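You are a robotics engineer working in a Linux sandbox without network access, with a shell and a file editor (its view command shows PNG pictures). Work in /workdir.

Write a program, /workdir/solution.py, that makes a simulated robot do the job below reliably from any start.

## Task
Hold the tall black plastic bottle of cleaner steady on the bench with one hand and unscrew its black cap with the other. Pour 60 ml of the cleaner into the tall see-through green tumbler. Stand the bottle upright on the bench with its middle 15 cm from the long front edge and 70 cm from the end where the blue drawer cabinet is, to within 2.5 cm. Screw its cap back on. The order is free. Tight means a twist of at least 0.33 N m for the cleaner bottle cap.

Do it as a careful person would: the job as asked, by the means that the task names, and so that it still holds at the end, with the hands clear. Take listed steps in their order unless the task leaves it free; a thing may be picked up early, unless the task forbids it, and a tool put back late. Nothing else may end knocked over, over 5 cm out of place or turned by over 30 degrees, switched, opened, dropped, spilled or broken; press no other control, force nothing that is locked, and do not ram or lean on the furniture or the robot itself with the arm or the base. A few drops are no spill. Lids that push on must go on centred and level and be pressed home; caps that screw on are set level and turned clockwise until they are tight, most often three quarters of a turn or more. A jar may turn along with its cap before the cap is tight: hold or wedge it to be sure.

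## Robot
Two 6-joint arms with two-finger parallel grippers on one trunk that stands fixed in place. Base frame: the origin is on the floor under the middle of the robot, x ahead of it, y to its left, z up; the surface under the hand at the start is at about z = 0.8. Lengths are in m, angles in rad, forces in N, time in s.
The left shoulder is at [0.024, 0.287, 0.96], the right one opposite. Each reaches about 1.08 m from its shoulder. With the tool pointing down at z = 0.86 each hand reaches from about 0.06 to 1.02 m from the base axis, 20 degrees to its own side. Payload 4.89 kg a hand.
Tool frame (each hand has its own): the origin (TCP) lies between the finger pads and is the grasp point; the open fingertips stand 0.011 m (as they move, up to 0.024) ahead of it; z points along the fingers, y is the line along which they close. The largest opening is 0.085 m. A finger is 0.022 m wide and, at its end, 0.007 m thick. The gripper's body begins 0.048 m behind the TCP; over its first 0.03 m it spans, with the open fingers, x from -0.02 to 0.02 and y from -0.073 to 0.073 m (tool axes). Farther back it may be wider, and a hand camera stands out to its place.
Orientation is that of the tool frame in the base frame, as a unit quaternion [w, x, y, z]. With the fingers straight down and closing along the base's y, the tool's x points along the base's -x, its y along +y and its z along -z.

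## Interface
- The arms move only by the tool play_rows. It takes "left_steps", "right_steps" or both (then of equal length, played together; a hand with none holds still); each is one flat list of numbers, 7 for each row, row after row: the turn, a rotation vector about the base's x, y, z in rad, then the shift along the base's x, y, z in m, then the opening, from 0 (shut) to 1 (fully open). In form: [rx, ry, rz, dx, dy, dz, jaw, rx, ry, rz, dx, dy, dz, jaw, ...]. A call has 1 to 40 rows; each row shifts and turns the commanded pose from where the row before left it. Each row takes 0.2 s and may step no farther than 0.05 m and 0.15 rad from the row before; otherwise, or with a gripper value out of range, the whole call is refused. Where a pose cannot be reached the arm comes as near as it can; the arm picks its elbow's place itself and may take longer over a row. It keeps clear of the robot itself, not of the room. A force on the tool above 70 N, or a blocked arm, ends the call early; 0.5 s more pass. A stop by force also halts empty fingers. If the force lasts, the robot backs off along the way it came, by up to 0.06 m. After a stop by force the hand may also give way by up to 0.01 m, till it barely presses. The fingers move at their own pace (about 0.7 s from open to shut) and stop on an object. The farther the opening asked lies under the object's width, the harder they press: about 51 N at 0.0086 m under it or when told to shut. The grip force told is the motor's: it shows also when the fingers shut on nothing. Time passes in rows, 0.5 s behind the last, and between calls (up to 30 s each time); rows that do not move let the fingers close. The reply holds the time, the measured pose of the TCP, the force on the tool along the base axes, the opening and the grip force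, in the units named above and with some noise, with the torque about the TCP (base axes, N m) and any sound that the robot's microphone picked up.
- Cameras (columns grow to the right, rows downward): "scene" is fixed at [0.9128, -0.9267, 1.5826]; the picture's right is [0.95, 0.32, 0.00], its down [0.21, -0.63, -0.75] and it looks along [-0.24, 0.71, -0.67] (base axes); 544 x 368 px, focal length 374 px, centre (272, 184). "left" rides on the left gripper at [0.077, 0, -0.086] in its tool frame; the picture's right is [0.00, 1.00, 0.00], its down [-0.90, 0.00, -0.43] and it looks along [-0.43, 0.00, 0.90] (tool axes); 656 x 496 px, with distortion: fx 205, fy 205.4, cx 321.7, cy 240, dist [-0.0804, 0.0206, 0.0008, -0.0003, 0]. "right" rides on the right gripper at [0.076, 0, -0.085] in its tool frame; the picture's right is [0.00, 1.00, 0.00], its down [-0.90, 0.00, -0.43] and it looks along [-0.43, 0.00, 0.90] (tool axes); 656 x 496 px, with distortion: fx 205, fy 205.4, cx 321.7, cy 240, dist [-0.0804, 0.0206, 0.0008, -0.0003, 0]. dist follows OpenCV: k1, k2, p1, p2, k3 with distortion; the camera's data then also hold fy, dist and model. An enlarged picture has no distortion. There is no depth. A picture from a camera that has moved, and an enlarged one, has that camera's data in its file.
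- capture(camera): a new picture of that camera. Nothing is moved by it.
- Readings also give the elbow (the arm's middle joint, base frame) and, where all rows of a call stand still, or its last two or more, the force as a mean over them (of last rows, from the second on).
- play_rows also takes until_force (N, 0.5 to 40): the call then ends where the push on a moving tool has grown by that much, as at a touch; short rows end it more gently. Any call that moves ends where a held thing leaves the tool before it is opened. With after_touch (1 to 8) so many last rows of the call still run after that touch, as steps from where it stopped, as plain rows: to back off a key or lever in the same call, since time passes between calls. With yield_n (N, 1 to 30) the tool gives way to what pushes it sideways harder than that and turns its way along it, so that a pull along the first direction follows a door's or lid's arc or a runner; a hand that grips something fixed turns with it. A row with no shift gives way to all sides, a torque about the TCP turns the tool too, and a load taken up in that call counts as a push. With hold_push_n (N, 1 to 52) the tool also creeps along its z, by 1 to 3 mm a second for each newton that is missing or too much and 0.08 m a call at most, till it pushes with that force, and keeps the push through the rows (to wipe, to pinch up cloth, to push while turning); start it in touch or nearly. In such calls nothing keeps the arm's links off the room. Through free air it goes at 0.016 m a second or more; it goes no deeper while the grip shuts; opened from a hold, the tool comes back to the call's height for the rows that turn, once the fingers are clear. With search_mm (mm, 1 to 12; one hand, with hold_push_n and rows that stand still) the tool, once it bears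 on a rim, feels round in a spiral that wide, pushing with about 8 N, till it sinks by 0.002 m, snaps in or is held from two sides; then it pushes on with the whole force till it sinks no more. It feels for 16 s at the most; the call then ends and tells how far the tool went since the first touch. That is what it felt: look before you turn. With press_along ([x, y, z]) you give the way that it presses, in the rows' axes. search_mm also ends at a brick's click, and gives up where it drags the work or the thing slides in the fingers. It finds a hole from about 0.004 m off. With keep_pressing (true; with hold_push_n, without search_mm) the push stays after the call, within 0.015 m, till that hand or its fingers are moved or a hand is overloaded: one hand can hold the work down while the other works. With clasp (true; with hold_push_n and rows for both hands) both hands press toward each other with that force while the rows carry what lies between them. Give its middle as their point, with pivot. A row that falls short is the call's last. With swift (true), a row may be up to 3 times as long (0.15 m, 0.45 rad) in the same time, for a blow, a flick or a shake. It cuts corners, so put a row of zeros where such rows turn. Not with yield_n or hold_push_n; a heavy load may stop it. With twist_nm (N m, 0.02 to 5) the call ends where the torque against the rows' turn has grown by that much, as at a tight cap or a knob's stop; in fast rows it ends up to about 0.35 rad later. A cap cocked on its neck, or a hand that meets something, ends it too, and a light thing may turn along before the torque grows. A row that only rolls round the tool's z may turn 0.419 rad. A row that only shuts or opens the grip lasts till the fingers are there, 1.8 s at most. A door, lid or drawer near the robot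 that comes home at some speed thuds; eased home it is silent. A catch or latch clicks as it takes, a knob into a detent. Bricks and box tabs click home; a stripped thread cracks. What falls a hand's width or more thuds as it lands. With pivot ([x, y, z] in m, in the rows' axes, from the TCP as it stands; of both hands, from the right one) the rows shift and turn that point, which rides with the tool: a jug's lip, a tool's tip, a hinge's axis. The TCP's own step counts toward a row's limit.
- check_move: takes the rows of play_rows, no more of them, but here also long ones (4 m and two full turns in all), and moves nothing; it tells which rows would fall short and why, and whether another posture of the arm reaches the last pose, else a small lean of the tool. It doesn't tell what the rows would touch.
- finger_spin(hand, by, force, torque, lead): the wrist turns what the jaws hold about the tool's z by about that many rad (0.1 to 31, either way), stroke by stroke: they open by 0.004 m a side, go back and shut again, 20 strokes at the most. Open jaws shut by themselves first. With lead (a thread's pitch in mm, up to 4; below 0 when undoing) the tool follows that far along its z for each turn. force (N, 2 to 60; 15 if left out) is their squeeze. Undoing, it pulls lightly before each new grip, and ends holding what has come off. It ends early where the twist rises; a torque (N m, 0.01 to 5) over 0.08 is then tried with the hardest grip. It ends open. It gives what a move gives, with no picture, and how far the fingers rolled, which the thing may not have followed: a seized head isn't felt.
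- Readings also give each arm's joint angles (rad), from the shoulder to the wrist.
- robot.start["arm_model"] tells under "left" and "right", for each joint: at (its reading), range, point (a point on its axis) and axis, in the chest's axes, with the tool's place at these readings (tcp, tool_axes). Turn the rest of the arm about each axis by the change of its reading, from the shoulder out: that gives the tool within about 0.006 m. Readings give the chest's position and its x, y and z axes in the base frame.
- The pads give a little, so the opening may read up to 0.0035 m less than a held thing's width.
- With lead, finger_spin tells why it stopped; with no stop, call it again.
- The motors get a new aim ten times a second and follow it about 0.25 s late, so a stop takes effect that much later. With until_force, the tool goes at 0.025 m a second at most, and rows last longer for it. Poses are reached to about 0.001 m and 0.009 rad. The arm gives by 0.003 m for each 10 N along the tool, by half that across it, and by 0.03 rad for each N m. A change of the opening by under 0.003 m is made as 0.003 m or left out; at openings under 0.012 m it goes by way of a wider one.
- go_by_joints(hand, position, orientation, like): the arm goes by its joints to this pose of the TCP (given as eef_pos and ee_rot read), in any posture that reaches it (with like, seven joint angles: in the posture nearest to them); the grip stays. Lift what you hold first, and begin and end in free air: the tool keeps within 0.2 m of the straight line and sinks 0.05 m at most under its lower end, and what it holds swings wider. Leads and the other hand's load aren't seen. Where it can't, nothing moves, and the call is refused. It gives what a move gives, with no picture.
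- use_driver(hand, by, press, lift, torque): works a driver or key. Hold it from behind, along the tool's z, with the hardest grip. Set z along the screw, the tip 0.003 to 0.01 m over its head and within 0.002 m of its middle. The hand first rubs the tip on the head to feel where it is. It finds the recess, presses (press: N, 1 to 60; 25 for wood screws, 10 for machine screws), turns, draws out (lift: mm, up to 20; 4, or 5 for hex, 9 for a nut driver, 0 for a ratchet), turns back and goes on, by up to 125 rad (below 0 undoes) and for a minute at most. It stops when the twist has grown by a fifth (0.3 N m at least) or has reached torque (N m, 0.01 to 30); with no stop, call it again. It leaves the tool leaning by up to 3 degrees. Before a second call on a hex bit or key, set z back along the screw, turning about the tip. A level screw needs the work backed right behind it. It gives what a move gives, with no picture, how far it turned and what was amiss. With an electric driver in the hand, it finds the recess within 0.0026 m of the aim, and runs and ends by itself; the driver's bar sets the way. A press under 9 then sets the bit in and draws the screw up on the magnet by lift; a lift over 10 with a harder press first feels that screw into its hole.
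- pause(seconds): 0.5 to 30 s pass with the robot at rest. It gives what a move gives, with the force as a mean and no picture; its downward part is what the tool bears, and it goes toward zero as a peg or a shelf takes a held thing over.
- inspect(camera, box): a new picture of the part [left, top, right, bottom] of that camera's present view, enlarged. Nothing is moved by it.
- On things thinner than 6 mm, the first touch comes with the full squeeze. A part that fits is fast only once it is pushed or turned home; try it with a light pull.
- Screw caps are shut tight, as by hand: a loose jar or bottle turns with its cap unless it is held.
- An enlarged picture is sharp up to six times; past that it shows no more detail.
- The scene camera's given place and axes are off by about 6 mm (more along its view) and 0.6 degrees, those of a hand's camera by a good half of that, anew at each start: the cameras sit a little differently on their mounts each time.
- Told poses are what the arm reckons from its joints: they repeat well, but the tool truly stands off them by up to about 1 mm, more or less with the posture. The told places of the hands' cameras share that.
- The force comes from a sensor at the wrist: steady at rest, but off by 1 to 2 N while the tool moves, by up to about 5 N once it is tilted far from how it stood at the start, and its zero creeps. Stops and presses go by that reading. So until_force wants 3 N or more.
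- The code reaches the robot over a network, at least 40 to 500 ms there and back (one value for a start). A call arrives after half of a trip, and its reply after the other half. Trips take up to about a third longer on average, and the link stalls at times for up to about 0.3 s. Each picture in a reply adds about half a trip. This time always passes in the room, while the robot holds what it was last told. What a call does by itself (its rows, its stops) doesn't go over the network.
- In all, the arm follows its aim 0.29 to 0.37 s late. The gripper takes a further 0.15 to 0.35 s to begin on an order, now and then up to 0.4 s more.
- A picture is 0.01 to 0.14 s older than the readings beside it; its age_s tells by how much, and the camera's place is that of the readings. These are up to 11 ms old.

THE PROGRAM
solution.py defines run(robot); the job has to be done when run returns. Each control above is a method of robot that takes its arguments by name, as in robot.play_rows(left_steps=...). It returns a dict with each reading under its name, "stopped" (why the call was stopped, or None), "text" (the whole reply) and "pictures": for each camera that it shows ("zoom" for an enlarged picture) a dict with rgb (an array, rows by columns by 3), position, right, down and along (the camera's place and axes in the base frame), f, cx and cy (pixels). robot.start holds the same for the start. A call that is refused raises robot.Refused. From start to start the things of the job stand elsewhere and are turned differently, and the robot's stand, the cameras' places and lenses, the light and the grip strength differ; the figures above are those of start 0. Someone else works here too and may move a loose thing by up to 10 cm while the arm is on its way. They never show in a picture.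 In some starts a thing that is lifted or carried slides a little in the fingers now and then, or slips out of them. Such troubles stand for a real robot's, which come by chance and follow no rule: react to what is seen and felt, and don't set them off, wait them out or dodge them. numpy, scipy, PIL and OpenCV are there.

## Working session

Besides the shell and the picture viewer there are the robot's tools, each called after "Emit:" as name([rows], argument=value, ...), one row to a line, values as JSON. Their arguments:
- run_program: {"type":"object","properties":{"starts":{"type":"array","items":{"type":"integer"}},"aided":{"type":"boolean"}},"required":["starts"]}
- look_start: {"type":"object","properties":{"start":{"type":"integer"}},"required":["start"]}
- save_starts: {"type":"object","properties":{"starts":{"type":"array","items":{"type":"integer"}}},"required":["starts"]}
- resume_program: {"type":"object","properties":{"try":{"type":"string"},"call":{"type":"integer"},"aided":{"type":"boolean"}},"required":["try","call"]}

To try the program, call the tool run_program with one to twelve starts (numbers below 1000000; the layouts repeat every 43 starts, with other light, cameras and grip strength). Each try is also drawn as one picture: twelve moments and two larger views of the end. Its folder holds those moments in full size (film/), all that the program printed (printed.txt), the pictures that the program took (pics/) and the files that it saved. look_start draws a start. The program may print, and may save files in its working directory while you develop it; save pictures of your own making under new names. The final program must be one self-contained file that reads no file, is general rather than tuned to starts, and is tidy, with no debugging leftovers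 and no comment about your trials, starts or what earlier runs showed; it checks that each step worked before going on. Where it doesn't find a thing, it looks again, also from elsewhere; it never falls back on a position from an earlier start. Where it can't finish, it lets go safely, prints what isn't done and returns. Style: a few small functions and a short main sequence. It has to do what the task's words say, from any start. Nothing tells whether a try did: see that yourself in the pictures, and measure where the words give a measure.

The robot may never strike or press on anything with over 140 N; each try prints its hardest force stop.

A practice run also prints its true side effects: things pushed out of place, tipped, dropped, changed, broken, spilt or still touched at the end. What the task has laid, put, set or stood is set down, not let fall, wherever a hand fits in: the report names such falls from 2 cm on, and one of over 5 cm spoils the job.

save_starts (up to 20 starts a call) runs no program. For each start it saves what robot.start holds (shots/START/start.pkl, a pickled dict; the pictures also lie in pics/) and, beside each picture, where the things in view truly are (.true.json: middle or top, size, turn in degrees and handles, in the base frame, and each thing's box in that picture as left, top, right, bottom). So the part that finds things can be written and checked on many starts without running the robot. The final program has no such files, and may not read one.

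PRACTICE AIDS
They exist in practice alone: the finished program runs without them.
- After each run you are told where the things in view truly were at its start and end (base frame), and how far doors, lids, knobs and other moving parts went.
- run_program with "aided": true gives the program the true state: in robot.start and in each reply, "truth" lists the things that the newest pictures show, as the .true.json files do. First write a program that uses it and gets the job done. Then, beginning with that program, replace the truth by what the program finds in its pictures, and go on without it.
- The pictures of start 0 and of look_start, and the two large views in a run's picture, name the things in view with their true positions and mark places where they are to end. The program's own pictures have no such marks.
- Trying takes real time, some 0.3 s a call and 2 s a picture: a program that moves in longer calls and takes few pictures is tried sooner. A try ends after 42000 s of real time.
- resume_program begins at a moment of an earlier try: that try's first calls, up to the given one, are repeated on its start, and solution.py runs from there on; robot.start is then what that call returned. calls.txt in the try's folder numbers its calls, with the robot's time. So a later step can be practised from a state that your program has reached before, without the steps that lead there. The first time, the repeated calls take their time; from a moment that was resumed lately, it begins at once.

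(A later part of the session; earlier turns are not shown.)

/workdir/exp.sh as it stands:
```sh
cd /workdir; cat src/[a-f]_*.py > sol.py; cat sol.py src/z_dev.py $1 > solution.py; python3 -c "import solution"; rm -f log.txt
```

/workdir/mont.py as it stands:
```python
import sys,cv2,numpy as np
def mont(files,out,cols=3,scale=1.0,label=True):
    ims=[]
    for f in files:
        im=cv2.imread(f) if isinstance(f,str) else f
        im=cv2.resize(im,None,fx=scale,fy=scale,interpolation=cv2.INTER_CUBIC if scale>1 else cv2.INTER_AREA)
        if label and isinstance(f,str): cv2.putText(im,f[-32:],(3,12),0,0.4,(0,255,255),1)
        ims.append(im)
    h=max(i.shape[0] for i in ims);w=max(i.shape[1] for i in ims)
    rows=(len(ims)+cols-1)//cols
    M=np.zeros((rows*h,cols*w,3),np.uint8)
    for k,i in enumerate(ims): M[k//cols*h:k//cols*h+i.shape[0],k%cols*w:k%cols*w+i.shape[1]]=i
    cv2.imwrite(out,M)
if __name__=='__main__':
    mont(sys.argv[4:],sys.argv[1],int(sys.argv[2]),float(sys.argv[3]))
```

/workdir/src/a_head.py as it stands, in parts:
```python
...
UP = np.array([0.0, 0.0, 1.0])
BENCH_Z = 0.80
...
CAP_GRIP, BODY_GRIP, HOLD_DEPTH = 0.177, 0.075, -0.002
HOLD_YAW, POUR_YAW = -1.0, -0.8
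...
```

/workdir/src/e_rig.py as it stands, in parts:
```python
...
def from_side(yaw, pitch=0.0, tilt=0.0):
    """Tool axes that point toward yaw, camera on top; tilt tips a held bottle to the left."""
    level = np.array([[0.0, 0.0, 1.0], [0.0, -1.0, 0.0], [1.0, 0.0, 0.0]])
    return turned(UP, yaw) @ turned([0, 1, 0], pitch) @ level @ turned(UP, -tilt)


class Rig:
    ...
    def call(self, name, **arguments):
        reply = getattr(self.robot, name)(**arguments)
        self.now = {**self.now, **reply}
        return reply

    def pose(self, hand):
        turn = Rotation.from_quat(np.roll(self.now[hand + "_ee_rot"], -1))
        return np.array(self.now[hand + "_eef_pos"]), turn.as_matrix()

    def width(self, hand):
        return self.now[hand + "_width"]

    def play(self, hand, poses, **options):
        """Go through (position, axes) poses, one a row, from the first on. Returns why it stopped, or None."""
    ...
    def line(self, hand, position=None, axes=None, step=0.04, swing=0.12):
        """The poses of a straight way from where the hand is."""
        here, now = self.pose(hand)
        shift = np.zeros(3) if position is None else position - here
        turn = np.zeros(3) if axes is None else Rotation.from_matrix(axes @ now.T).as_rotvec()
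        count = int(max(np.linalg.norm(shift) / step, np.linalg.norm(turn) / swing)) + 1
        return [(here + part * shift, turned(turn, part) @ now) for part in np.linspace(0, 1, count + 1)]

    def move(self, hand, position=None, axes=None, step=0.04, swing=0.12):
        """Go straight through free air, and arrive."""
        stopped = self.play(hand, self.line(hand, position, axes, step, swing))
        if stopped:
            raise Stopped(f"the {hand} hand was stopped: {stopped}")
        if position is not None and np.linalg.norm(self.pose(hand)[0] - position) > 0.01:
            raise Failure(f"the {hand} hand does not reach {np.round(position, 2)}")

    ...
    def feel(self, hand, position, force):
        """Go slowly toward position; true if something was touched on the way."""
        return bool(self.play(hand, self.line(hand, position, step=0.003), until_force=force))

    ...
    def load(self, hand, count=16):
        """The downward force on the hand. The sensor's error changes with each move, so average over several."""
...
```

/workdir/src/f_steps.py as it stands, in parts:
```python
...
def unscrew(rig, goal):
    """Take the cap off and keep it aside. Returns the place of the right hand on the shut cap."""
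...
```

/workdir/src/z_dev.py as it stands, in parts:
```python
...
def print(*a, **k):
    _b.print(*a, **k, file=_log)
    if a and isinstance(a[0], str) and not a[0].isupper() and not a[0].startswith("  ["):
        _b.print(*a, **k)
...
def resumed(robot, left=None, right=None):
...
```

Emit:
run_program(starts=[0,3,4,5,6,7,8,9], aided=true)

```text
start 0: the program ran to its end; ended at 355 s after 184 calls; force stops 0; side effects: none; picture: runs/017_start0/film.png
truly, at the start (base frame, m): cleaner bottle middle [0.579, -0.015, 0.882], turned -36.0 degrees; rinse tumbler middle [0.947, 0.118, 0.846], turned -90.0 degrees; front bench strip top [0.53, -0.05, 0.8], turned -90.0 degrees; cleaner bottle cap middle [0.579, -0.015, 0.962], turned -36.0 degrees; airbrush handle middle [0.757, 0.024, 0.806], turned -6.0 degrees; air valve middle [0.786, 0.069, 0.806], turned 51.0 degrees; needle case middle [0.834, 0.144, 0.808], turned 69.0 degrees; airbrush body middle [0.806, 0.003, 0.808], turned 101.0 degrees; needle guide middle [0.829, 0.061, 0.803], turned -174.0 degrees
truly, at the end (base frame, m): cleaner bottle middle [0.544, -0.147, 0.882], turned -37.0 degrees; rinse tumbler middle [0.947, 0.118, 0.846], turned -90.0 degrees; front bench strip top [0.53, -0.05, 0.8], turned -90.0 degrees; cleaner bottle cap middle [0.544, -0.147, 0.962], turned -32.0 degrees; airbrush handle middle [0.757, 0.024, 0.806], turned -6.0 degrees; big cleaning brush middle [0.789, -0.13, 0.804], turned -4.0 degrees; small cleaning brush middle [0.774, -0.117, 0.803], turned -51.0 degrees; airbrush body middle [0.806, 0.003, 0.808], turned 101.0 degrees; small plastic cup middle [0.817, -0.052, 0.816], turned -90.0 degrees; air valve middle [0.786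, 0.069, 0.806], turned 51.0 degrees; spring guide middle [0.806, 0.052, 0.805], turned 9.0 degrees; paper towel middle [0.825, -0.032, 0.803], its own corners [[0.7, 0.106, 0.8], [0.697, -0.148, 0.8], [0.949, -0.177, 0.8], [0.944, 0.09, 0.833]], 100% lying open; chuck nut middle [0.814, 0.075, 0.804], turned 179.0 degrees; wooden clay tool middle [0.824, -0.199, 0.805], turned -94.0 degrees; needle guide middle [0.829, 0.061, 0.803], turned -174.0 degrees; needle spring middle [0.842, 0.053, 0.803], turned 8.0 degrees
truly, parts that move: turntable plate turns from 0 (shut) to 360 (open) degrees: 0 at the start, 0 to 0 on the way, 0 at the end; pliers handle turns from 0 (shut) to 28 (open) degrees: -0 at the start, -0 to -0 on the way, -0 at the end; spray trigger slides from 0 (shut) to 3 (open) mm: -0 at the start, -0 to -0 on the way, -0 at the end; regulator knob turns from 0 (shut) to 280 (open) degrees: 0 at the start, 0 to 0 on the way, 0 at the end
dip: volume 261 expected 32.0 level None
dip: volume 214 expected 32.0 level 54.429789355441265
dip: volume 187 expected 5.6 level 61.61047329820647
stopped in row 6 (right hand): it sank and bears again, or is held from two sides; the commanded pose is now the measured one [ 0.0013 -0.003   0.0042]

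start 3: the program ran to its end; ended at 344 s after 184 calls; force stops 0; side effects: none; picture: runs/017_start3/film.png
truly, at the start (base frame, m): cleaner bottle middle [0.587, 0.001, 0.882], turned -118.0 degrees; rinse tumbler middle [0.947, 0.118, 0.846], turned -90.0 degrees; front bench strip top [0.53, -0.05, 0.8], turned -90.0 degrees; cleaner bottle cap middle [0.587, 0.001, 0.962], turned -118.0 degrees; wooden clay tool middle [0.824, -0.199, 0.805], turned -94.0 degrees; spout cap middle [0.918, -0.365, 0.931], turned -90.0 degrees; small cleaning brush middle [0.774, -0.117, 0.803], turned -51.0 degrees; steel pick middle [0.831, -0.217, 0.803], turned -85.0 degrees; big cleaning brush middle [0.789, -0.13, 0.804], turned -4.0 degrees; sculpting spatula middle [0.839, -0.228, 0.802], turned -84.0 degrees; pliers handle middle [0.854, -0.248, 0.806], turned to -0.0 degrees (shut 0.0, open 28.0); pliers middle [0.847, -0.264, 0.805], turned -73.0 degrees; small plastic cup middle [0.817, -0.052, 0.816], turned -90.0 degrees; blue paintbrush middle [0.839, -0.136, 0.803], turned -58.0 degrees; makeup sponge middle [0.888, -0.154, 0.806]; paper scrap middle [0.892, -0.186, 0.801], its own corners [[0.881, -0.173, 0.8], [0.881, -0.196, 0.801], [0.905, -0.198, 0.801], [0.899, -0.182, 0.8]], 100% lying open
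truly, at the end (base frame, m): cleaner bottle middle [0.537, -0.143, 0.882], turned -126.0 degrees; rinse tumbler middle [0.947, 0.118, 0.846], turned -90.0 degrees; front bench strip top [0.53, -0.05, 0.8], turned -90.0 degrees; cleaner bottle cap middle [0.537, -0.143, 0.962], turned -122.0 degrees; airbrush handle middle [0.757, 0.024, 0.806], turned -6.0 degrees; big cleaning brush middle [0.789, -0.13, 0.804], turned -4.0 degrees; airbrush body middle [0.806, 0.003, 0.808], turned 101.0 degrees; small plastic cup middle [0.817, -0.053, 0.816], turned 130.0 degrees; air valve middle [0.786, 0.069, 0.806], turned 51.0 degrees; spring guide middle [0.806, 0.052, 0.805], turned 9.0 degrees; paper towel middle [0.825, -0.032, 0.802], its own corners [[0.7, 0.106, 0.8], [0.697, -0.148, 0.8], [0.949, -0.177, 0.8], [0.94, 0.09, 0.835]], 100% lying open; wooden clay tool middle [0.824, -0.199, 0.805], turned -94.0 degrees; needle guide middle [0.829, 0.061, 0.803], turned -174.0 degrees; blue paintbrush middle [0.839, -0.136, 0.803], turned -57.0 degrees; steel pick middle [0.831, -0.217, 0.803], turned -85.0 degrees; sculpting spatula middle [0.839, -0.228, 0.802], turned -84.0 degrees
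truly, parts that move: pliers handle turns from 0 (shut) to 28 (open) degrees: -0 at the start, -0 to -0 on the way, -0 at the end; turntable plate turns from 0 (shut) to 360 (open) degrees: 0 at the start, 0 to 0 on the way, 0 at the end; regulator knob turns from 0 (shut) to 280 (open) degrees: 0 at the start, 0 to 0 on the way, 0 at the end; spray trigger slides from 0 (shut) to 3 (open) mm: -0 at the start, -0 to -0 on the way, -0 at the end
dip: volume 219 expected 32.0 level None
dip: volume 172 expected 32.0 level 50.818689402343445
dip: volume 143 expected 9.2 level 61.88195569664045
stopped in row 6 (right hand): it sank and bears again, or is held from two sides; the commanded pose is now the measured one [ 0.0003 -0.0027  0.004 ]

start 4: the program ran to its end; ended at 351 s after 184 calls; force stops 0; side effects: none; picture: runs/017_start4/film.png
truly, at the start (base frame, m): cleaner bottle middle [0.599, -0.034, 0.882], turned -101.0 degrees; rinse tumbler middle [0.947, 0.069, 0.846], turned -90.0 degrees; front bench strip top [0.53, -0.1, 0.8], turned -90.0 degrees; cleaner bottle cap middle [0.599, -0.034, 0.962], turned -101.0 degrees
truly, at the end (base frame, m): cleaner bottle middle [0.539, -0.202, 0.882], turned -95.0 degrees; rinse tumbler middle [0.947, 0.069, 0.846], turned -90.0 degrees; front bench strip top [0.53, -0.1, 0.8], turned -90.0 degrees; cleaner bottle cap middle [0.539, -0.202, 0.965], turned -62.0 degrees; airbrush handle middle [0.757, -0.026, 0.806], turned -6.0 degrees; big cleaning brush middle [0.789, -0.18, 0.804], turned -4.0 degrees; small cleaning brush middle [0.774, -0.167, 0.803], turned -51.0 degrees; small plastic cup middle [0.805, -0.093, 0.816], turned -101.0 degrees; airbrush body middle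 [0.806, -0.047, 0.808], turned 101.0 degrees; air valve middle [0.786, 0.019, 0.806], turned 51.0 degrees; paper towel middle [0.825, -0.081, 0.803], its own corners [[0.7, 0.056, 0.8], [0.697, -0.198, 0.8], [0.949, -0.227, 0.8], [0.944, 0.04, 0.833]], 100% lying open; wooden clay tool middle [0.824, -0.249, 0.805], turned -94.0 degrees; needle guide middle [0.829, 0.011, 0.803], turned -174.0 degrees; blue paintbrush middle [0.839, -0.185, 0.803], turned -57.0 degrees; steel pick middle [0.831, -0.267, 0.803], turned -85.0 degrees; sculpting spatula middle [0.839, -0.277, 0.802], turned -84.0 degrees
truly, parts that move: turntable plate turns from 0 (shut) to 360 (open) degrees: 0 at the start, 0 to 0 on the way, 0 at the end; spray trigger slides from 0 (shut) to 3 (open) mm: -0 at the start, -0 to -0 on the way, -0 at the end; regulator knob turns from 0 (shut) to 280 (open) degrees: 0 at the start, 0 to 0 on the way, 0 at the end; compressor power key slides from 0 (shut) to 2 (open) mm: -0 at the start, -0 to -0 on the way, -0 at the end; pliers handle turns from 0 (shut) to 28 (open) degrees: -0 at the start, -0 to -0 on the way, -0 at the end
dip: volume 209 expected 32.0 level None
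dip: volume 161 expected 32.0 level 44.06718934843539
dip: volume 130 expected 15.9 level 61.88195569664045

start 5: the program ran to its end; ended at 402 s after 184 calls; force stops 0; side effects: none; picture: runs/017_start5/film.png
truly, at the start (base frame, m): cleaner bottle middle [0.507, -0.066, 0.882], turned 151.0 degrees; rinse tumbler middle [0.897, 0.068, 0.846], turned -90.0 degrees; front bench strip top [0.48, -0.1, 0.8], turned -90.0 degrees; cleaner bottle cap middle [0.507, -0.066, 0.962], turned 151.0 degrees; big cleaning brush middle [0.739, -0.18, 0.804], turned -4.0 degrees; wooden clay tool middle [0.774, -0.249, 0.805], turned -94.0 degrees; small plastic cup middle [0.767, -0.102, 0.816], turned -90.0 degrees; steel pick middle [0.781, -0.267, 0.803], turned -85.0 degrees; sculpting spatula middle [0.789, -0.278, 0.802], turned -84.0 degrees; airbrush handle middle [0.707, -0.026, 0.806], turned -6.0 degrees
truly, at the end (base frame, m): cleaner bottle middle [0.492, -0.199, 0.882], turned 151.0 degrees; rinse tumbler middle [0.897, 0.068, 0.846], turned -90.0 degrees; front bench strip top [0.48, -0.1, 0.8], turned -90.0 degrees; cleaner bottle cap middle [0.492, -0.199, 0.962], turned 152.0 degrees; airbrush handle middle [0.707, -0.026, 0.806], turned -6.0 degrees; big cleaning brush middle [0.739, -0.18, 0.804], turned -4.0 degrees; airbrush body middle [0.756, -0.047, 0.808], turned 101.0 degrees; small plastic cup middle [0.767, -0.102, 0.816], turned -90.0 degrees; air valve middle [0.736, 0.019, 0.806], turned 51.0 degrees; paper towel middle [0.775, -0.082, 0.803], its own corners [[0.65, 0.056, 0.8], [0.647, -0.198, 0.8], [0.899, -0.227, 0.8], [0.894, 0.04, 0.833]], 100% lying open; spring guide middle [0.756, 0.002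, 0.805], turned 9.0 degrees; wooden clay tool middle [0.774, -0.249, 0.805], turned -94.0 degrees; needle guide middle [0.779, 0.011, 0.803], turned -174.0 degrees; blue paintbrush middle [0.789, -0.186, 0.803], turned -58.0 degrees; steel pick middle [0.781, -0.267, 0.803], turned -85.0 degrees; sculpting spatula middle [0.789, -0.278, 0.802], turned -84.0 degrees
truly, parts that move: turntable plate turns from 0 (shut) to 360 (open) degrees: 0 at the start, 0 to 0 on the way, 0 at the end; spray trigger slides from 0 (shut) to 3 (open) mm: -0 at the start, -0 to -0 on the way, -0 at the end; regulator knob turns from 0 (shut) to 280 (open) degrees: 0 at the start, 0 to 0 on the way, 0 at the end; drain lever turns from 0 (shut) to 90 (open) degrees: -0 at the start, -0 to -0 on the way, -0 at the end; compressor power key slides from 0 (shut) to 2 (open) mm: -0 at the start, -0 to -0 on the way, -0 at the end; pliers handle turns from 0 (shut) to 28 (open) degrees: -0 at the start, -0 to -0 on the way, -0 at the end
dip: volume 222 expected 32.0 level 17.51484449685139
dip: volume 181 expected 32.0 level 46.78422989269969
dip: volume 148 expected 13.2 level 61.06870103030736
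stopped in row 6 (right hand): it sank and bears again, or is held from two sides; the commanded pose is now the measured one [ 0.0027 -0.0022  0.0046]

start 6: the program ran to its end; ended at 321 s after 167 calls; force stops 0; side effects: none; picture: runs/017_start6/film.png
truly, at the start (base frame, m): cleaner bottle middle [0.642, -0.103, 0.882], turned 99.0 degrees; rinse tumbler middle [0.997, 0.018, 0.846], turned -90.0 degrees; front bench strip top [0.58, -0.15, 0.8], turned -90.0 degrees; cleaner bottle cap middle [0.642, -0.103, 0.962], turned 99.0 degrees
truly, at the end (base frame, m): cleaner bottle middle [0.59, -0.256, 0.882], turned 100.0 degrees; rinse tumbler middle [0.997, 0.018, 0.846], turned -90.0 degrees; front bench strip top [0.58, -0.15, 0.8], turned -90.0 degrees; cleaner bottle cap middle [0.59, -0.256, 0.962], turned 99.0 degrees; airbrush handle middle [0.807, -0.076, 0.806], turned -6.0 degrees; big cleaning brush middle [0.839, -0.23, 0.804], turned -4.0 degrees; small cleaning brush middle [0.824, -0.217, 0.803], turned -51.0 degrees; airbrush body middle [0.856, -0.097, 0.808], turned 101.0 degrees; small plastic cup middle [0.867, -0.153, 0.816], turned -139.0 degrees; air valve middle [0.836, -0.031, 0.806], turned 51.0 degrees; paper towel middle [0.875, -0.132, 0.803], its own corners [[0.75, 0.006, 0.8], [0.747, -0.248, 0.8], [0.999, -0.277, 0.8], [0.993, -0.01, 0.833]], 100% lying open; spring guide middle [0.856, -0.048, 0.805], turned 9.0 degrees; wooden clay tool middle [0.874, -0.299, 0.805], turned -94.0 degrees; chuck nut middle [0.864, -0.025, 0.804], turned 179.0 degrees; needle guide middle [0.879, -0.039, 0.803], turned -174.0 degrees; blue paintbrush middle [0.889, -0.236, 0.803], turned -57.0 degrees
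truly, parts that move: turntable plate turns from 0 (shut) to 360 (open) degrees: 0 at the start, 0 to 0 on the way, 0 at the end; pliers handle turns from 0 (shut) to 28 (open) degrees: -0 at the start, -0 to -0 on the way, -0 at the end; spray trigger slides from 0 (shut) to 3 (open) mm: -0 at the start, -0 to -0 on the way, -0 at the end
dip: volume 197 expected 32.0 level 24.79798488052417
dip: volume 161 expected 32.0 level 56.26393522329645
stopped in row 6 (right hand): it sank and bears again, or is held from two sides; the commanded pose is now the measured one [ 0.0018 -0.001   0.0041]

start 7: the program ran to its end; ended at 392 s after 184 calls; force stops 0; side effects: none; picture: runs/017_start7/film.png
truly, at the start (base frame, m): cleaner bottle middle [0.498, 0.041, 0.882], turned 84.0 degrees; rinse tumbler middle [0.847, 0.168, 0.846], turned -90.0 degrees; front bench strip top [0.43, 0.0, 0.8], turned -90.0 degrees; cleaner bottle cap middle [0.498, 0.041, 0.962], turned 84.0 degrees; spray trigger middle [0.725, 0.6, 0.897], slid to -0.0 (shut 0.0, open 0.003); whole airbrush middle [0.715, 0.6, 0.877], turned -90.0 degrees; regulator knob middle [0.891, 0.55, 0.984], turned to 0.0 degrees (shut 0.0, open 280.0); spout cap middle [0.818, -0.315, 0.931], turned -90.0 degrees; blue paint bottle cap middle [0.865, 0.345, 0.865], turned -90.0 degrees; green paint jar cap middle [0.847, 0.236, 0.872], turned -15.0 degrees; wooden clay tool middle [0.724, -0.149, 0.805], turned -94.0 degrees; needle case middle [0.734, 0.194, 0.808], turned 69.0 degrees; small cleaning brush middle [0.674, -0.067, 0.803], turned -51.0 degrees; big cleaning brush middle [0.689, -0.08, 0.804], turned -4.0 degrees; steel pick middle [0.731, -0.167, 0.803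], turned -85.0 degrees; sculpting spatula middle [0.739, -0.178, 0.802], turned -84.0 degrees
truly, at the end (base frame, m): cleaner bottle middle [0.441, -0.105, 0.882], turned 85.0 degrees; rinse tumbler middle [0.847, 0.168, 0.846], turned -90.0 degrees; front bench strip top [0.43, 0.0, 0.8], turned -90.0 degrees; cleaner bottle cap middle [0.441, -0.105, 0.962], turned 89.0 degrees; airbrush handle middle [0.657, 0.074, 0.806], turned -6.0 degrees; big cleaning brush middle [0.689, -0.08, 0.804], turned -4.0 degrees; small cleaning brush middle [0.674, -0.067, 0.803], turned -51.0 degrees; airbrush body middle [0.706, 0.053, 0.808], turned 101.0 degrees; small plastic cup middle [0.717, -0.002, 0.816], turned -90.0 degrees; air valve middle [0.686, 0.119, 0.806], turned 51.0 degrees; paper towel middle [0.725, 0.018, 0.803], its own corners [[0.6, 0.156, 0.8], [0.597, -0.098, 0.8], [0.849, -0.127, 0.8], [0.844, 0.14, 0.833]], 100% lying open; spring guide middle [0.706, 0.102, 0.805], turned 9.0 degrees; wooden clay tool middle [0.724, -0.149, 0.805], turned -94.0 degrees; needle guide middle [0.729, 0.111, 0.803], turned -174.0 degrees; blue paintbrush middle [0.739, -0.086, 0.803], turned -58.0 degrees; steel pick middle [0.731, -0.167, 0.803], turned -85.0 degrees
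truly, parts that move: spray trigger slides from 0 (shut) to 3 (open) mm: -0 at the start, -0 to -0 on the way, -0 at the end; regulator knob turns from 0 (shut) to 280 (open) degrees: 0 at the start, 0 to 0 on the way, 0 at the end; turntable plate turns from 0 (shut) to 360 (open) degrees: 0 at the start, 0 to 0 on the way, 0 at the end; pliers handle turns from 0 (shut) to 28 (open) degrees: -0 at the start, -0 to -0 on the way, -0 at the end
dip: volume 216 expected 32.0 level 27.83172937477694
dip: volume 181 expected 32.0 level 54.16932980668017
dip: volume 147 expected 5.8 level 64.06816369339987
stopped in row 6 (right hand): it sank and bears again, or is held from two sides; the commanded pose is now the measured one [ 0.002  -0.0021  0.0038]

start 8: the program ran to its end; ended at 332 s after 167 calls; force stops 0; side effects: none; picture: runs/017_start8/film.png
truly, at the start (base frame, m): cleaner bottle middle [0.655, 0.065, 0.882], turned 33.0 degrees; rinse tumbler middle [1.047, 0.168, 0.846], turned -90.0 degrees; front bench strip top [0.63, 0.0, 0.8], turned -90.0 degrees; cleaner bottle cap middle [0.655, 0.065, 0.962], turned 33.0 degrees
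truly, at the end (base frame, m): cleaner bottle middle [0.633, -0.104, 0.882], turned 37.0 degrees; rinse tumbler middle [1.047, 0.168, 0.846], turned -90.0 degrees; front bench strip top [0.63, 0.0, 0.8], turned -90.0 degrees; cleaner bottle cap middle [0.633, -0.104, 0.962], turned 35.0 degrees; airbrush handle middle [0.857, 0.074, 0.806], turned -6.0 degrees; big cleaning brush middle [0.889, -0.08, 0.804], turned -4.0 degrees; small cleaning brush middle [0.874, -0.067, 0.803], turned -51.0 degrees; airbrush body middle [0.906, 0.053, 0.808], turned 101.0 degrees; small plastic cup middle [0.917, -0.002, 0.816], turned -90.0 degrees; air valve middle [0.886, 0.119, 0.806], turned 51.0 degrees; paper towel middle [0.925, 0.018, 0.803], its own corners [[0.8, 0.156, 0.8], [0.797, -0.098, 0.8], [1.049, -0.127, 0.8], [1.044, 0.14, 0.833]], 100% lying open; spring guide middle [0.906, 0.102, 0.805], turned 9.0 degrees; wooden clay tool middle [0.924, -0.149, 0.805], turned -94.0 degrees; needle guide middle [0.929, 0.111, 0.803], turned -174.0 degrees; blue paintbrush middle [0.939, -0.086, 0.803], turned -58.0 degrees; steel pick middle [0.931, -0.167, 0.803], turned -85.0 degrees
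truly, parts that move: turntable plate turns from 0 (shut) to 360 (open) degrees: 0 at the start, 0 to 0 on the way, 0 at the end; spray trigger slides from 0 (shut) to 3 (open) mm: -0 at the start, -0 to -0 on the way, -0 at the end; pliers handle turns from 0 (shut) to 28 (open) degrees: -0 at the start, -0 to -0 on the way, -0 at the end
dip: volume 189 expected 32.0 level 31.159924846649517
dip: volume 157 expected 28.8 level 59.18498905232892
stopped in row 6 (right hand): it sank and bears again, or is held from two sides; the commanded pose is now the measured one [ 0.0011 -0.0011  0.0028]

start 9: the program ran to its end; ended at 177 s after 101 calls; force stops 0; side effects: cleaner bottle tipped; spilled 55 ml or g; cleaner bottle/cap is still touched; something was spilt; picture: runs/017_start9/film.png
truly, at the start (base frame, m): cleaner bottle middle [0.494, 0.089, 0.882], turned -121.0 degrees; rinse tumbler middle [0.897, 0.219, 0.846], turned -90.0 degrees; front bench strip top [0.48, 0.05, 0.8], turned -90.0 degrees; cleaner bottle cap middle [0.494, 0.089, 0.962], turned -121.0 degrees
truly, at the end (base frame, m): cleaner bottle middle [0.537, -0.162, 0.833], turned -151.0 degrees; rinse tumbler middle [0.897, 0.219, 0.846], turned -90.0 degrees; front bench strip top [0.48, 0.05, 0.8], turned -90.0 degrees; cleaner bottle cap middle [0.485, -0.231, 0.993], turned -122.0 degrees; big cleaning brush middle [0.739, -0.03, 0.804], turned -4.0 degrees; small cleaning brush middle [0.724, -0.017, 0.803], turned -51.0 degrees; airbrush handle middle [0.707, 0.124, 0.806], turned -6.0 degrees; wooden clay tool middle [0.774, -0.099, 0.805], turned -94.0 degrees; small plastic cup middle [0.767, 0.048, 0.816], turned -90.0 degrees;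 airbrush body middle [0.756, 0.103, 0.808], turned 101.0 degrees; steel pick middle [0.781, -0.117, 0.803], turned -85.0 degrees; sculpting spatula middle [0.789, -0.127, 0.802], turned -84.0 degrees; paper towel middle [0.775, 0.069, 0.803], its own corners [[0.65, 0.206, 0.8], [0.647, -0.048, 0.8], [0.899, -0.077, 0.8], [0.894, 0.19, 0.833]], 100% lying open; blue paintbrush middle [0.789, -0.036, 0.803], turned -58.0 degrees; air valve middle [0.736, 0.169, 0.806], turned 51.0 degrees; pliers handle middle [0.804, -0.148, 0.806], turned to -0.0 degrees (shut 0.0, open 28.0)
truly, parts that move: turntable plate turns from 0 (shut) to 360 (open) degrees: 0 at the start, 0 to 0 on the way, 0 at the end; regulator knob turns from 0 (shut) to 280 (open) degrees: 0 at the start, 0 to 0 on the way, 0 at the end; spray trigger slides from 0 (shut) to 3 (open) mm: -0 at the start, -0 to -0 on the way, -0 at the end; pliers handle turns from 0 (shut) to 28 (open) degrees: -0 at the start, -0 to -0 on the way, -0 at the end
Not done: the left hand was stopped: stopped in row 8 (left hand): the held thing left the tool; the commanded pose is now the measured one
```

```bash
cd /workdir && tail -12 runs/017_start9/log.txt | cut -c1-220; tail -4 runs/017_start9/calls.txt; echo; tail -9 runs/017_start4/log.txt | cut -c1-260; ls runs/017_start9/film
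```

```text
LOAD right 2.9375 0.34618456060315567
  [56 t=73.7 play_rows stopped: stopped in row 6 (right hand): the force on the tool changed by as much as was asked; the commanded pose now lies on the row's line, as far along as the tool got]
SET True [ 0.4838 -0.051   0.9772] 2.85
LOAD left 2.6624999999999996 0.23418742493994
  [79 t=147.9 finger_spin stopped: it has come off its thread and is still held]
SPIN it has come off its thread and is still held [ 0.4826 -0.0549  0.987 ] 0.032 0.0636
  [p83 t=156.0 left {' bottle': ([0.483, -0.055, 0.883], 0), 'tumbler': ([0.897, 0.219, 0.846], 0), 'tle cap': ([0.485, -0.231, 0.993], 0)}]
MOUTH [ 0.0971 -0.0006  0.0171] 0.6110134720802307
LOAD left 5.33125 0.2930843521923338
LEFTLOAD 2.66875
  [101 t=177.3 play_rows stopped: stopped in row 8 (left hand): the held thing left the tool; the commanded pose is now the measured one]
Not done: the left hand was stopped: stopped in row 8 (left hand): the held thing left the tool; the commanded pose is now the measured one
98 173.0 s play_rows
99 174.0 s play_rows
100 175.1 s play_rows
101 177.3 s play_rows

LEVEL 61.88195569664045 0.7243895 [0.9462 0.0683 0.8938] [-0.0004 -0.0006  0.0005]
DIP [np.float64(130.2), [1.3573, 1.4536, 1.5499, 1.6462, 1.6462, 1.6462, 1.6462, 1.6462, 1.6462, 1.6462, 1.6462, 1.5499, 1.4536, 1.3573], np.float64(15.9), np.float64(61.88195569664045)]
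dip: volume 130 expected 15.9 level 61.88195569664045
  [175 t=277.8 play_rows stopped: stopped in row 4 (left hand): the force on the tool changed by as much as was asked; the commanded pose now lies on the row's line, as far along as the tool got]
STAND True [ 0.5341 -0.1953  0.8946]
  [p176 t=277.8 left {' bottle': ([0.532, -0.191, 0.886], 9), 'tumbler': ([0.947, 0.069, 0.846], 0), 'tle cap': ([0.535, -0.376, 0.999], 1)}]
MOUTH [ 0.0756  0.0004 -0.0091] 0.4817275106906891
None [-0.0032  0.0042  0.0129]
SPIN None 12.008 [-0.006   0.0144  0.0193] 0.062
00_0s.png
01_12s.png
02_26s.png
03_37s.png
04_48s.png
05_59s.png
06_69s.png
07_82s.png
08_93s.png
09_148s.png
10_164s.png
11_177s.png
```

View /workdir/runs/017_start9/film.png

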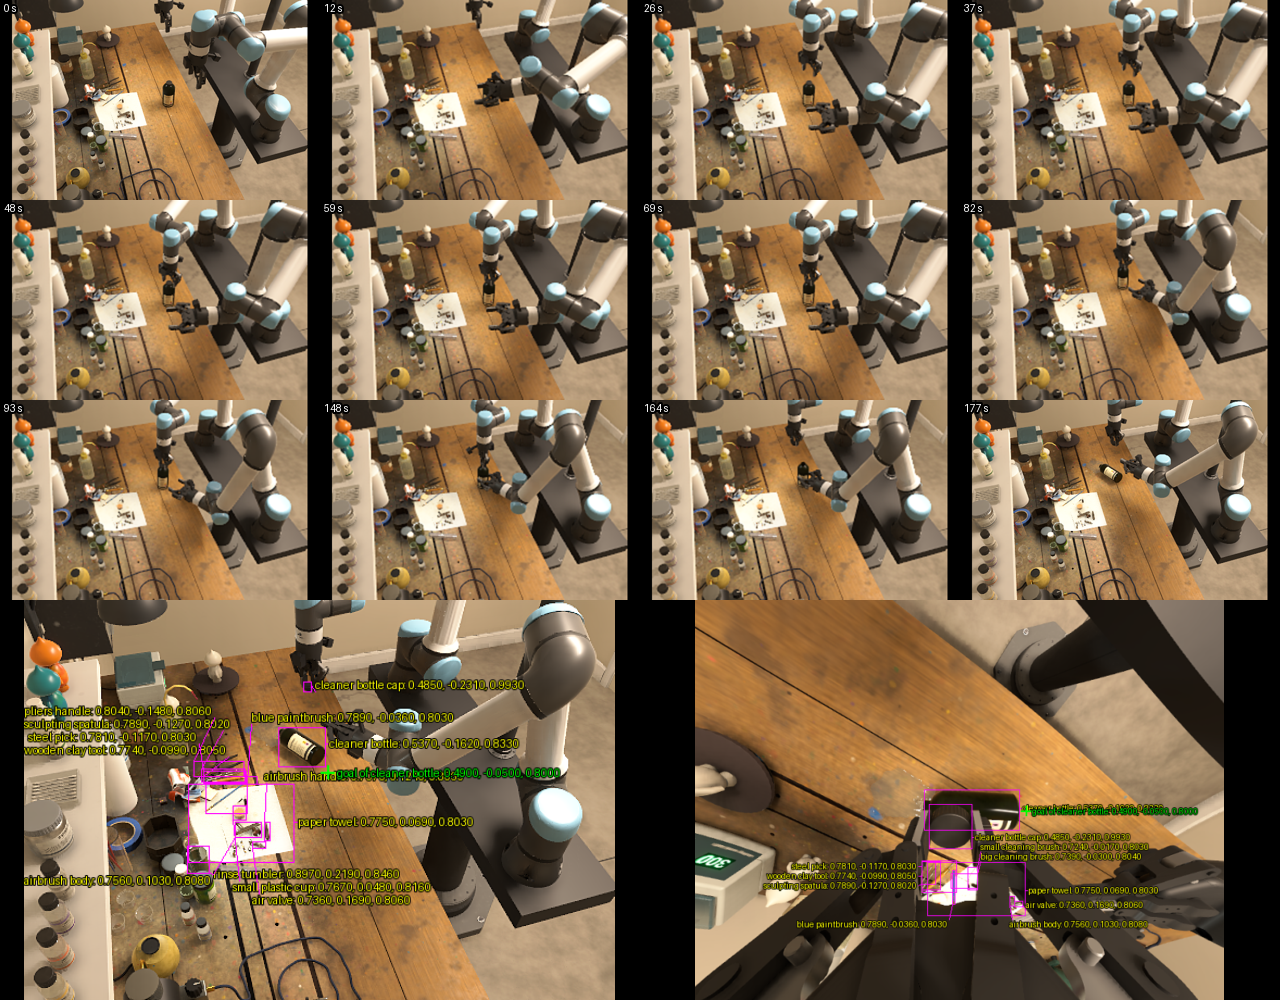

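```bash
cd /workdir && grep -E "MOUTH|left \{" runs/017_start4/log.txt | sed "s/'tumbler.*//" | cut -c1-110 | awk 'NR>2' | head -44; cat > x3.py <<'E'
def run(robot):
    rig = resumed(robot, left=0.0, right=0.0)
    for k in range(12):
        stopped = rig.play("left", rig.line("left", rig.pose("left")[0] + 0.01 * UP, step=0.015))
        r = rig.call("capture", camera="left")
        b = [t for t in r.get("truth", []) if t["name"] == "cleaner bottle"]
        print("step", k, rig.pose("left")[0], rig.width("left"), rig.now["left_finger_force"], rig.now["left_ft_force"], b and (b[0]["centre"], b[0]["tilt"]), stopped)
        if stopped: break
E
sh exp.sh x3.py
```

```text
  [p85 t=143.9 left {' bottle': ([0.537, -0.198, 0.883], 0), 
MOUTH [0.0911 0.0004 0.0164] 0.6796774864196777
  [p105 t=166.8 left {' bottle': ([0.641, 0.074, 1.001], 2), 
  [p106 t=166.8 left {' bottle': ([0.641, 0.074, 1.001], 2), 
  [p109 t=175.2 left {' bottle': ([0.862, 0.003, 0.983], 78), 
MOUTH [ 0.0796  0.0003 -0.0002] 0.6802439093589783
  [p110 t=175.2 left {' bottle': ([0.862, 0.003, 0.983], 78), 
  [p112 t=177.5 left {' bottle': ([0.883, 0.008, 0.936], 78), 
MOUTH [ 0.0792  0.0002 -0.0001] 0.6827071309089661
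  [p113 t=177.5 left {' bottle': ([0.883, 0.008, 0.936], 78), 
  [p115 t=179.4 left {' bottle': ([0.883, 0.008, 0.915], 78), 
MOUTH [ 0.0795  0.0004 -0.0005] 0.6825039982795715
  [p116 t=179.4 left {' bottle': ([0.883, 0.008, 0.915], 78), 
  [p119 t=186.6 left {' bottle': ([0.728, 0.096, 0.914], 78), 
  [p121 t=190.7 left {' bottle': ([0.873, 0.003, 0.971], 78), 
MOUTH [ 0.0794  0.0002 -0.0001] 0.6847737431526184
  [p122 t=190.7 left {' bottle': ([0.873, 0.003, 0.972], 78), 
  [p124 t=192.7 left {' bottle': ([0.884, 0.009, 0.935], 78), 
MOUTH [ 0.0795  0.0001 -0.    ] 0.6828584671020508
  [p125 t=192.7 left {' bottle': ([0.884, 0.008, 0.935], 78), 
  [p127 t=194.7 left {' bottle': ([0.883, 0.008, 0.915], 78), 
MOUTH [ 0.0794  0.0005 -0.001 ] 0.6811160445213318
  [p128 t=194.7 left {' bottle': ([0.883, 0.008, 0.915], 78), 
  [p133 t=205.8 left {' bottle': ([0.88, 0.008, 0.913], 78), 
  [p136 t=212.6 left {' bottle': ([0.727, 0.093, 0.913], 77), 
  [p138 t=216.7 left {' bottle': ([0.871, 0.002, 0.973], 78), 
MOUTH [ 0.0774 -0.0005 -0.0018] 0.5526347756385803
  [p139 t=216.7 left {' bottle': ([0.871, 0.002, 0.973], 78), 
  [p141 t=218.8 left {' bottle': ([0.883, 0.009, 0.936], 78), 
MOUTH [ 0.0774 -0.0005 -0.0012] 0.5616546869277954
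  [p142 t=218.8 left {' bottle': ([0.883, 0.009, 0.936], 78), 
  [p144 t=220.6 left {' bottle': ([0.883, 0.007, 0.915], 78), 
MOUTH [ 0.0773 -0.0009 -0.0012] 0.5802977681159973
  [p145 t=220.6 left {' bottle': ([0.883, 0.007, 0.915], 78), 
  [p150 t=231.7 left {' bottle': ([0.882, 0.008, 0.915], 77), 
  [p153 t=238.5 left {' bottle': ([0.729, 0.095, 0.915], 78), 
  [p155 t=242.4 left {' bottle': ([0.866, 0.001, 0.97], 78), 
MOUTH [ 0.0748 -0.0008 -0.0078] 0.5241174101829529
  [p156 t=242.4 left {' bottle': ([0.866, 0.001, 0.97], 78), 
  [p158 t=244.6 left {' bottle': ([0.886, 0.006, 0.936], 78), 
MOUTH [ 0.075   0.0013 -0.0051] 0.41991662979125977
  [p159 t=244.6 left {' bottle': ([0.886, 0.006, 0.936], 78), 
  [p161 t=246.4 left {' bottle': ([0.883, 0.007, 0.913], 78), 
MOUTH [ 0.0748 -0.0006 -0.0074] 0.5327646732330322
```

Emit:
resume_program(try="runs/017_start9", call=100, aided=true)

```text
start 9: the program ran to its end; ended at 190 s after 21 calls; force stops 0; side effects: cleaner bottle/cap is still touched; picture: runs/018_start9/film.png
truly, at the start (base frame, m): cleaner bottle middle [0.494, 0.089, 0.882], turned -121.0 degrees; rinse tumbler middle [0.897, 0.219, 0.846], turned -90.0 degrees; front bench strip top [0.48, 0.05, 0.8], turned -90.0 degrees; cleaner bottle cap middle [0.494, 0.089, 0.962], turned -121.0 degrees
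truly, at the end (base frame, m): cleaner bottle middle [0.49, -0.066, 0.882], turned -128.0 degrees; rinse tumbler middle [0.897, 0.219, 0.846], turned -90.0 degrees; front bench strip top [0.48, 0.05, 0.8], turned -90.0 degrees; cleaner bottle cap middle [0.485, -0.231, 0.993], turned -122.0 degrees; big cleaning brush middle [0.739, -0.03, 0.804], turned -4.0 degrees; small cleaning brush middle [0.724, -0.017, 0.803], turned -51.0 degrees; airbrush handle middle [0.707, 0.124, 0.806], turned -6.0 degrees; wooden clay tool middle [0.774, -0.099, 0.805], turned -94.0 degrees; small plastic cup middle [0.767, 0.048, 0.816], turned -90.0 degrees; airbrush body middle [0.756, 0.103, 0.808], turned 101.0 degrees; steel pick middle [0.781, -0.117, 0.803], turned -85.0 degrees; sculpting spatula middle [0.789, -0.127, 0.802], turned -84.0 degrees; paper towel middle [0.775, 0.069, 0.803], its own corners [[0.65, 0.206, 0.8], [0.647, -0.048, 0.8], [0.899, -0.077, 0.8], [0.894, 0.19, 0.833]], 100% lying open; blue paintbrush middle [0.789, -0.036, 0.803], turned -58.0 degrees; air valve middle [0.736, 0.169, 0.806], turned 51.0 degrees; pliers handle middle [0.804, -0.148, 0.806], turned to -0.0 degrees (shut 0.0, open 28.0)
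truly, parts that move: turntable plate turns from 0 (shut) to 360 (open) degrees: 0 at the start, 0 to 0 on the way, 0 at the end; spray trigger slides from 0 (shut) to 3 (open) mm: -0 at the start, -0 to -0 on the way, -0 at the end; regulator knob turns from 0 (shut) to 280 (open) degrees: 0 at the start, 0 to 0 on the way, 0 at the end; pliers handle turns from 0 (shut) to 28 (open) degrees: -0 at the start, -0 to -0 on the way, -0 at the end
step 0 [ 0.481  -0.0512  0.9003] 0.0632 58.1 [-4.5, 0.6, -5.2] ([0.483, -0.055, 0.908], 0) None
step 1 [ 0.481  -0.0509  0.91  ] 0.0632 58.0 [-4.5, 1.0, -5.5] ([0.483, -0.055, 0.918], 0) None
step 2 [ 0.481  -0.0508  0.9199] 0.0632 58.3 [-4.0, 1.1, -5.8] ([0.483, -0.055, 0.927], 0) None
step 3 [ 0.4809 -0.0511  0.9306] 0.0632 57.0 [-4.3, 0.4, -5.3] ([0.483, -0.055, 0.938], 0) None
step 4 [ 0.4808 -0.0519  0.9401] 0.0632 57.5 [-4.3, 1.1, -5.3] ([0.483, -0.056, 0.948], 0) None
step 5 [ 0.4824 -0.0512  0.9633] 0.0256 23.2 [-4.4, 1.5, 31.4] ([0.494, -0.068, 0.882], 0) None
step 6 [ 0.4819 -0.0518  0.9648] 0.0248 60.9 [-1.3, 1.1, 6.3] ([0.494, -0.069, 0.883], 0) None
step 7 [ 0.4805 -0.0512  0.97  ] 0.0248 59.7 [-4.6, 1.0, -5.1] ([0.491, -0.068, 0.888], 1) None
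step 8 [ 0.4807 -0.0513  0.9805] 0.0096 1.7 [-4.2, 0.6, -2.4] ([0.49, -0.066, 0.882], 0) stopped in row 1 (left hand): the held thing left the tool; the commanded pose is now the measured one
```

```bash
cd /workdir && cat > t5.py <<'E'
import sys,glob,re,pickle
for d in sys.argv[1:]:
    last=None
    for n in sorted(int(re.search(r'p(\d+)\.pkl',f).group(1)) for f in glob.glob(d+'/p*.pkl')):
        r=pickle.load(open(f'{d}/p{n}.pkl','rb'))[1]
        for t in r.get('truth',[]):
            if t['name']=='small plastic cup':
                k=(t['centre'],t.get('yaw'))
                if k!=last: print(d[-6:],n,r['time_s'],k)
                last=k
E
python3 t5.py runs/017_start3 runs/017_start4 | head -30; cat > x3.py <<'E'
def run(robot):
    global HOLD_DEPTH
    rig = resumed(robot, left=1.0, right=0.0)
    def tell(tag):
        r = rig.call("capture", camera="left")
        b = [t for t in r.get("truth", []) if t["name"] == "cleaner bottle"]
        here, axes = rig.pose("left")
        print(tag, here, rig.width("left"), rig.now["left_finger_force"], rig.now["left_ft_force"], b and (b[0]["centre"], (b[0]["centre"]-here)@axes, b[0]["tilt"]))
    goal = np.append(rig.pose("right")[0][:2], BENCH_Z)
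    axes = from_side(HOLD_YAW)
    grip = goal + BODY_GRIP * UP + 0.011 * axes[:, 2]
    rig.move("left", grip + 0.12 * UP - 0.12 * axes[:, 2] + [0.05, 0.05, 0], axes)
    rig.move("left", grip - 0.09 * axes[:, 2], axes, step=0.03)
    print("feel", rig.feel("left", grip, 6))
    tell("open")
    rig.grip("right", 0.048)
    rig.grip("left", 0.055)
    tell("shut")
    seat = unscrew(rig, goal)
    tell("unscrewed")
    print("lift", rig.play("left", rig.line("left", np.append(rig.pose("left")[0][:2], 1.0), step=0.008)))
    tell("lifted")
    rig.call("pause", seconds=2)
    tell("later")
E
sh exp.sh x3.py
```

```text
start3 16 21.9 ([0.817, -0.052, 0.816], -90.0)
start3 176 284.7 ([0.817, -0.053, 0.816], 130.0)
start4 6 8.1 ([0.817, -0.102, 0.816], -90.0)
start4 176 277.8 ([0.805, -0.093, 0.816], -101.0)
```

Emit:
resume_program(try="runs/017_start9", call=56, aided=true)

```text
start 9: the program ran to its end; ended at 147 s after 20 calls; force stops 0; side effects: cleaner bottle/cap is still touched; picture: runs/019_start9/film.png
truly, at the start (base frame, m): cleaner bottle middle [0.494, 0.089, 0.882], turned -121.0 degrees; rinse tumbler middle [0.897, 0.219, 0.846], turned -90.0 degrees; front bench strip top [0.48, 0.05, 0.8], turned -90.0 degrees; cleaner bottle cap middle [0.494, 0.089, 0.962], turned -121.0 degrees
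truly, at the end (base frame, m): cleaner bottle middle [0.482, -0.045, 0.882], turned -136.0 degrees; rinse tumbler middle [0.897, 0.219, 0.846], turned -90.0 degrees; front bench strip top [0.48, 0.05, 0.8], turned -90.0 degrees; cleaner bottle cap middle [0.485, -0.231, 0.994], turned -122.0 degrees; big cleaning brush middle [0.739, -0.03, 0.804], turned -4.0 degrees; small cleaning brush middle [0.724, -0.017, 0.803], turned -51.0 degrees; wooden clay tool middle [0.774, -0.099, 0.805], turned -94.0 degrees; airbrush handle middle [0.707, 0.124, 0.806], turned -6.0 degrees; small plastic cup middle [0.767, 0.048, 0.816], turned -90.0 degrees; steel pick middle [0.781, -0.117, 0.803], turned -85.0 degrees; sculpting spatula middle [0.789, -0.127, 0.802], turned -84.0 degrees; airbrush body middle [0.756, 0.103, 0.808], turned 101.0 degrees; paper towel middle [0.775, 0.069, 0.803], its own corners [[0.65, 0.206, 0.8], [0.647, -0.048, 0.8], [0.899, -0.077, 0.8], [0.894, 0.19, 0.833]], 100% lying open; blue paintbrush middle [0.789, -0.036, 0.803], turned -58.0 degrees; pliers handle middle [0.804, -0.148, 0.806], turned to -0.0 degrees (shut 0.0, open 28.0); pliers middle [0.797, -0.163, 0.805], turned -73.0 degrees
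truly, parts that move: turntable plate turns from 0 (shut) to 360 (open) degrees: 0 at the start, 0 to 0 on the way, 0 at the end; spray trigger slides from 0 (shut) to 3 (open) mm: -0 at the start, -0 to -0 on the way, -0 at the end; regulator knob turns from 0 (shut) to 280 (open) degrees: 0 at the start, 0 to 0 on the way, 0 at the end; pliers handle turns from 0 (shut) to 28 (open) degrees: -0 at the start, -0 to -0 on the way, -0 at the end
feel False
open [ 0.4913 -0.0618  0.8749] 0.0852 0.1 [-4.6, 1.4, -2.6] ([0.485, -0.051, 0.883], array([ 0.0081, -0.0006, -0.0125]), 0)
shut [ 0.4912 -0.0616  0.875 ] 0.0644 50.3 [-6.0, 1.6, -2.5] ([0.485, -0.052, 0.883], array([ 0.008 ,  0.    , -0.0114]), 0)
unscrewed [ 0.4912 -0.0616  0.8749] 0.0644 50.1 [-4.5, 1.7, -2.6] ([0.485, -0.052, 0.883], array([ 0.0081, -0.    , -0.0114]), 0)
lift stopped in row 13 (left hand): the held thing left the tool; the commanded pose is now the measured one
lifted [ 0.4908 -0.061   0.971 ] 0.0552 0.0 [-4.4, 0.9, -2.5] ([0.482, -0.045, 0.882], array([-0.089 , -0.0013, -0.0182]), 0)
later [ 0.4909 -0.061   0.9709] 0.0552 0.0 [-4.2, 0.6, -3.0] ([0.482, -0.045, 0.882], array([-0.0889, -0.0012, -0.0183]), 0)
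```

```bash
cd /workdir && cat > t6.py <<'E'
from sol import *
import glob,re,pickle
from mont import mont
ims=[]
for s,n in ((0,None),(3,None),(4,85),(5,None),(6,None),(7,None),(8,None),(9,83)):
    d=f'runs/017_start{s}'
    L=open(d+'/log.txt').read().splitlines()
    k=[i for i,l in enumerate(L) if l.startswith('MOUTH')][0]
    n=int(re.search(r'\[p(\d+)',L[k-1]).group(1))
    p,r=pickle.load(open(f'{d}/p{n}.pkl','rb'))
    im=np.ascontiguousarray((255*(p['rgb'][:,:,::-1]/255.)**0.6).astype(np.uint8))
    cv2.putText(im,L[k][5:42],(3,22),0,0.8,(0,255,255),2)
    ims.append(im)
mont(ims,'v/a.png',4,0.6)
E
python3 t6.py
```

```text
(no output)
```

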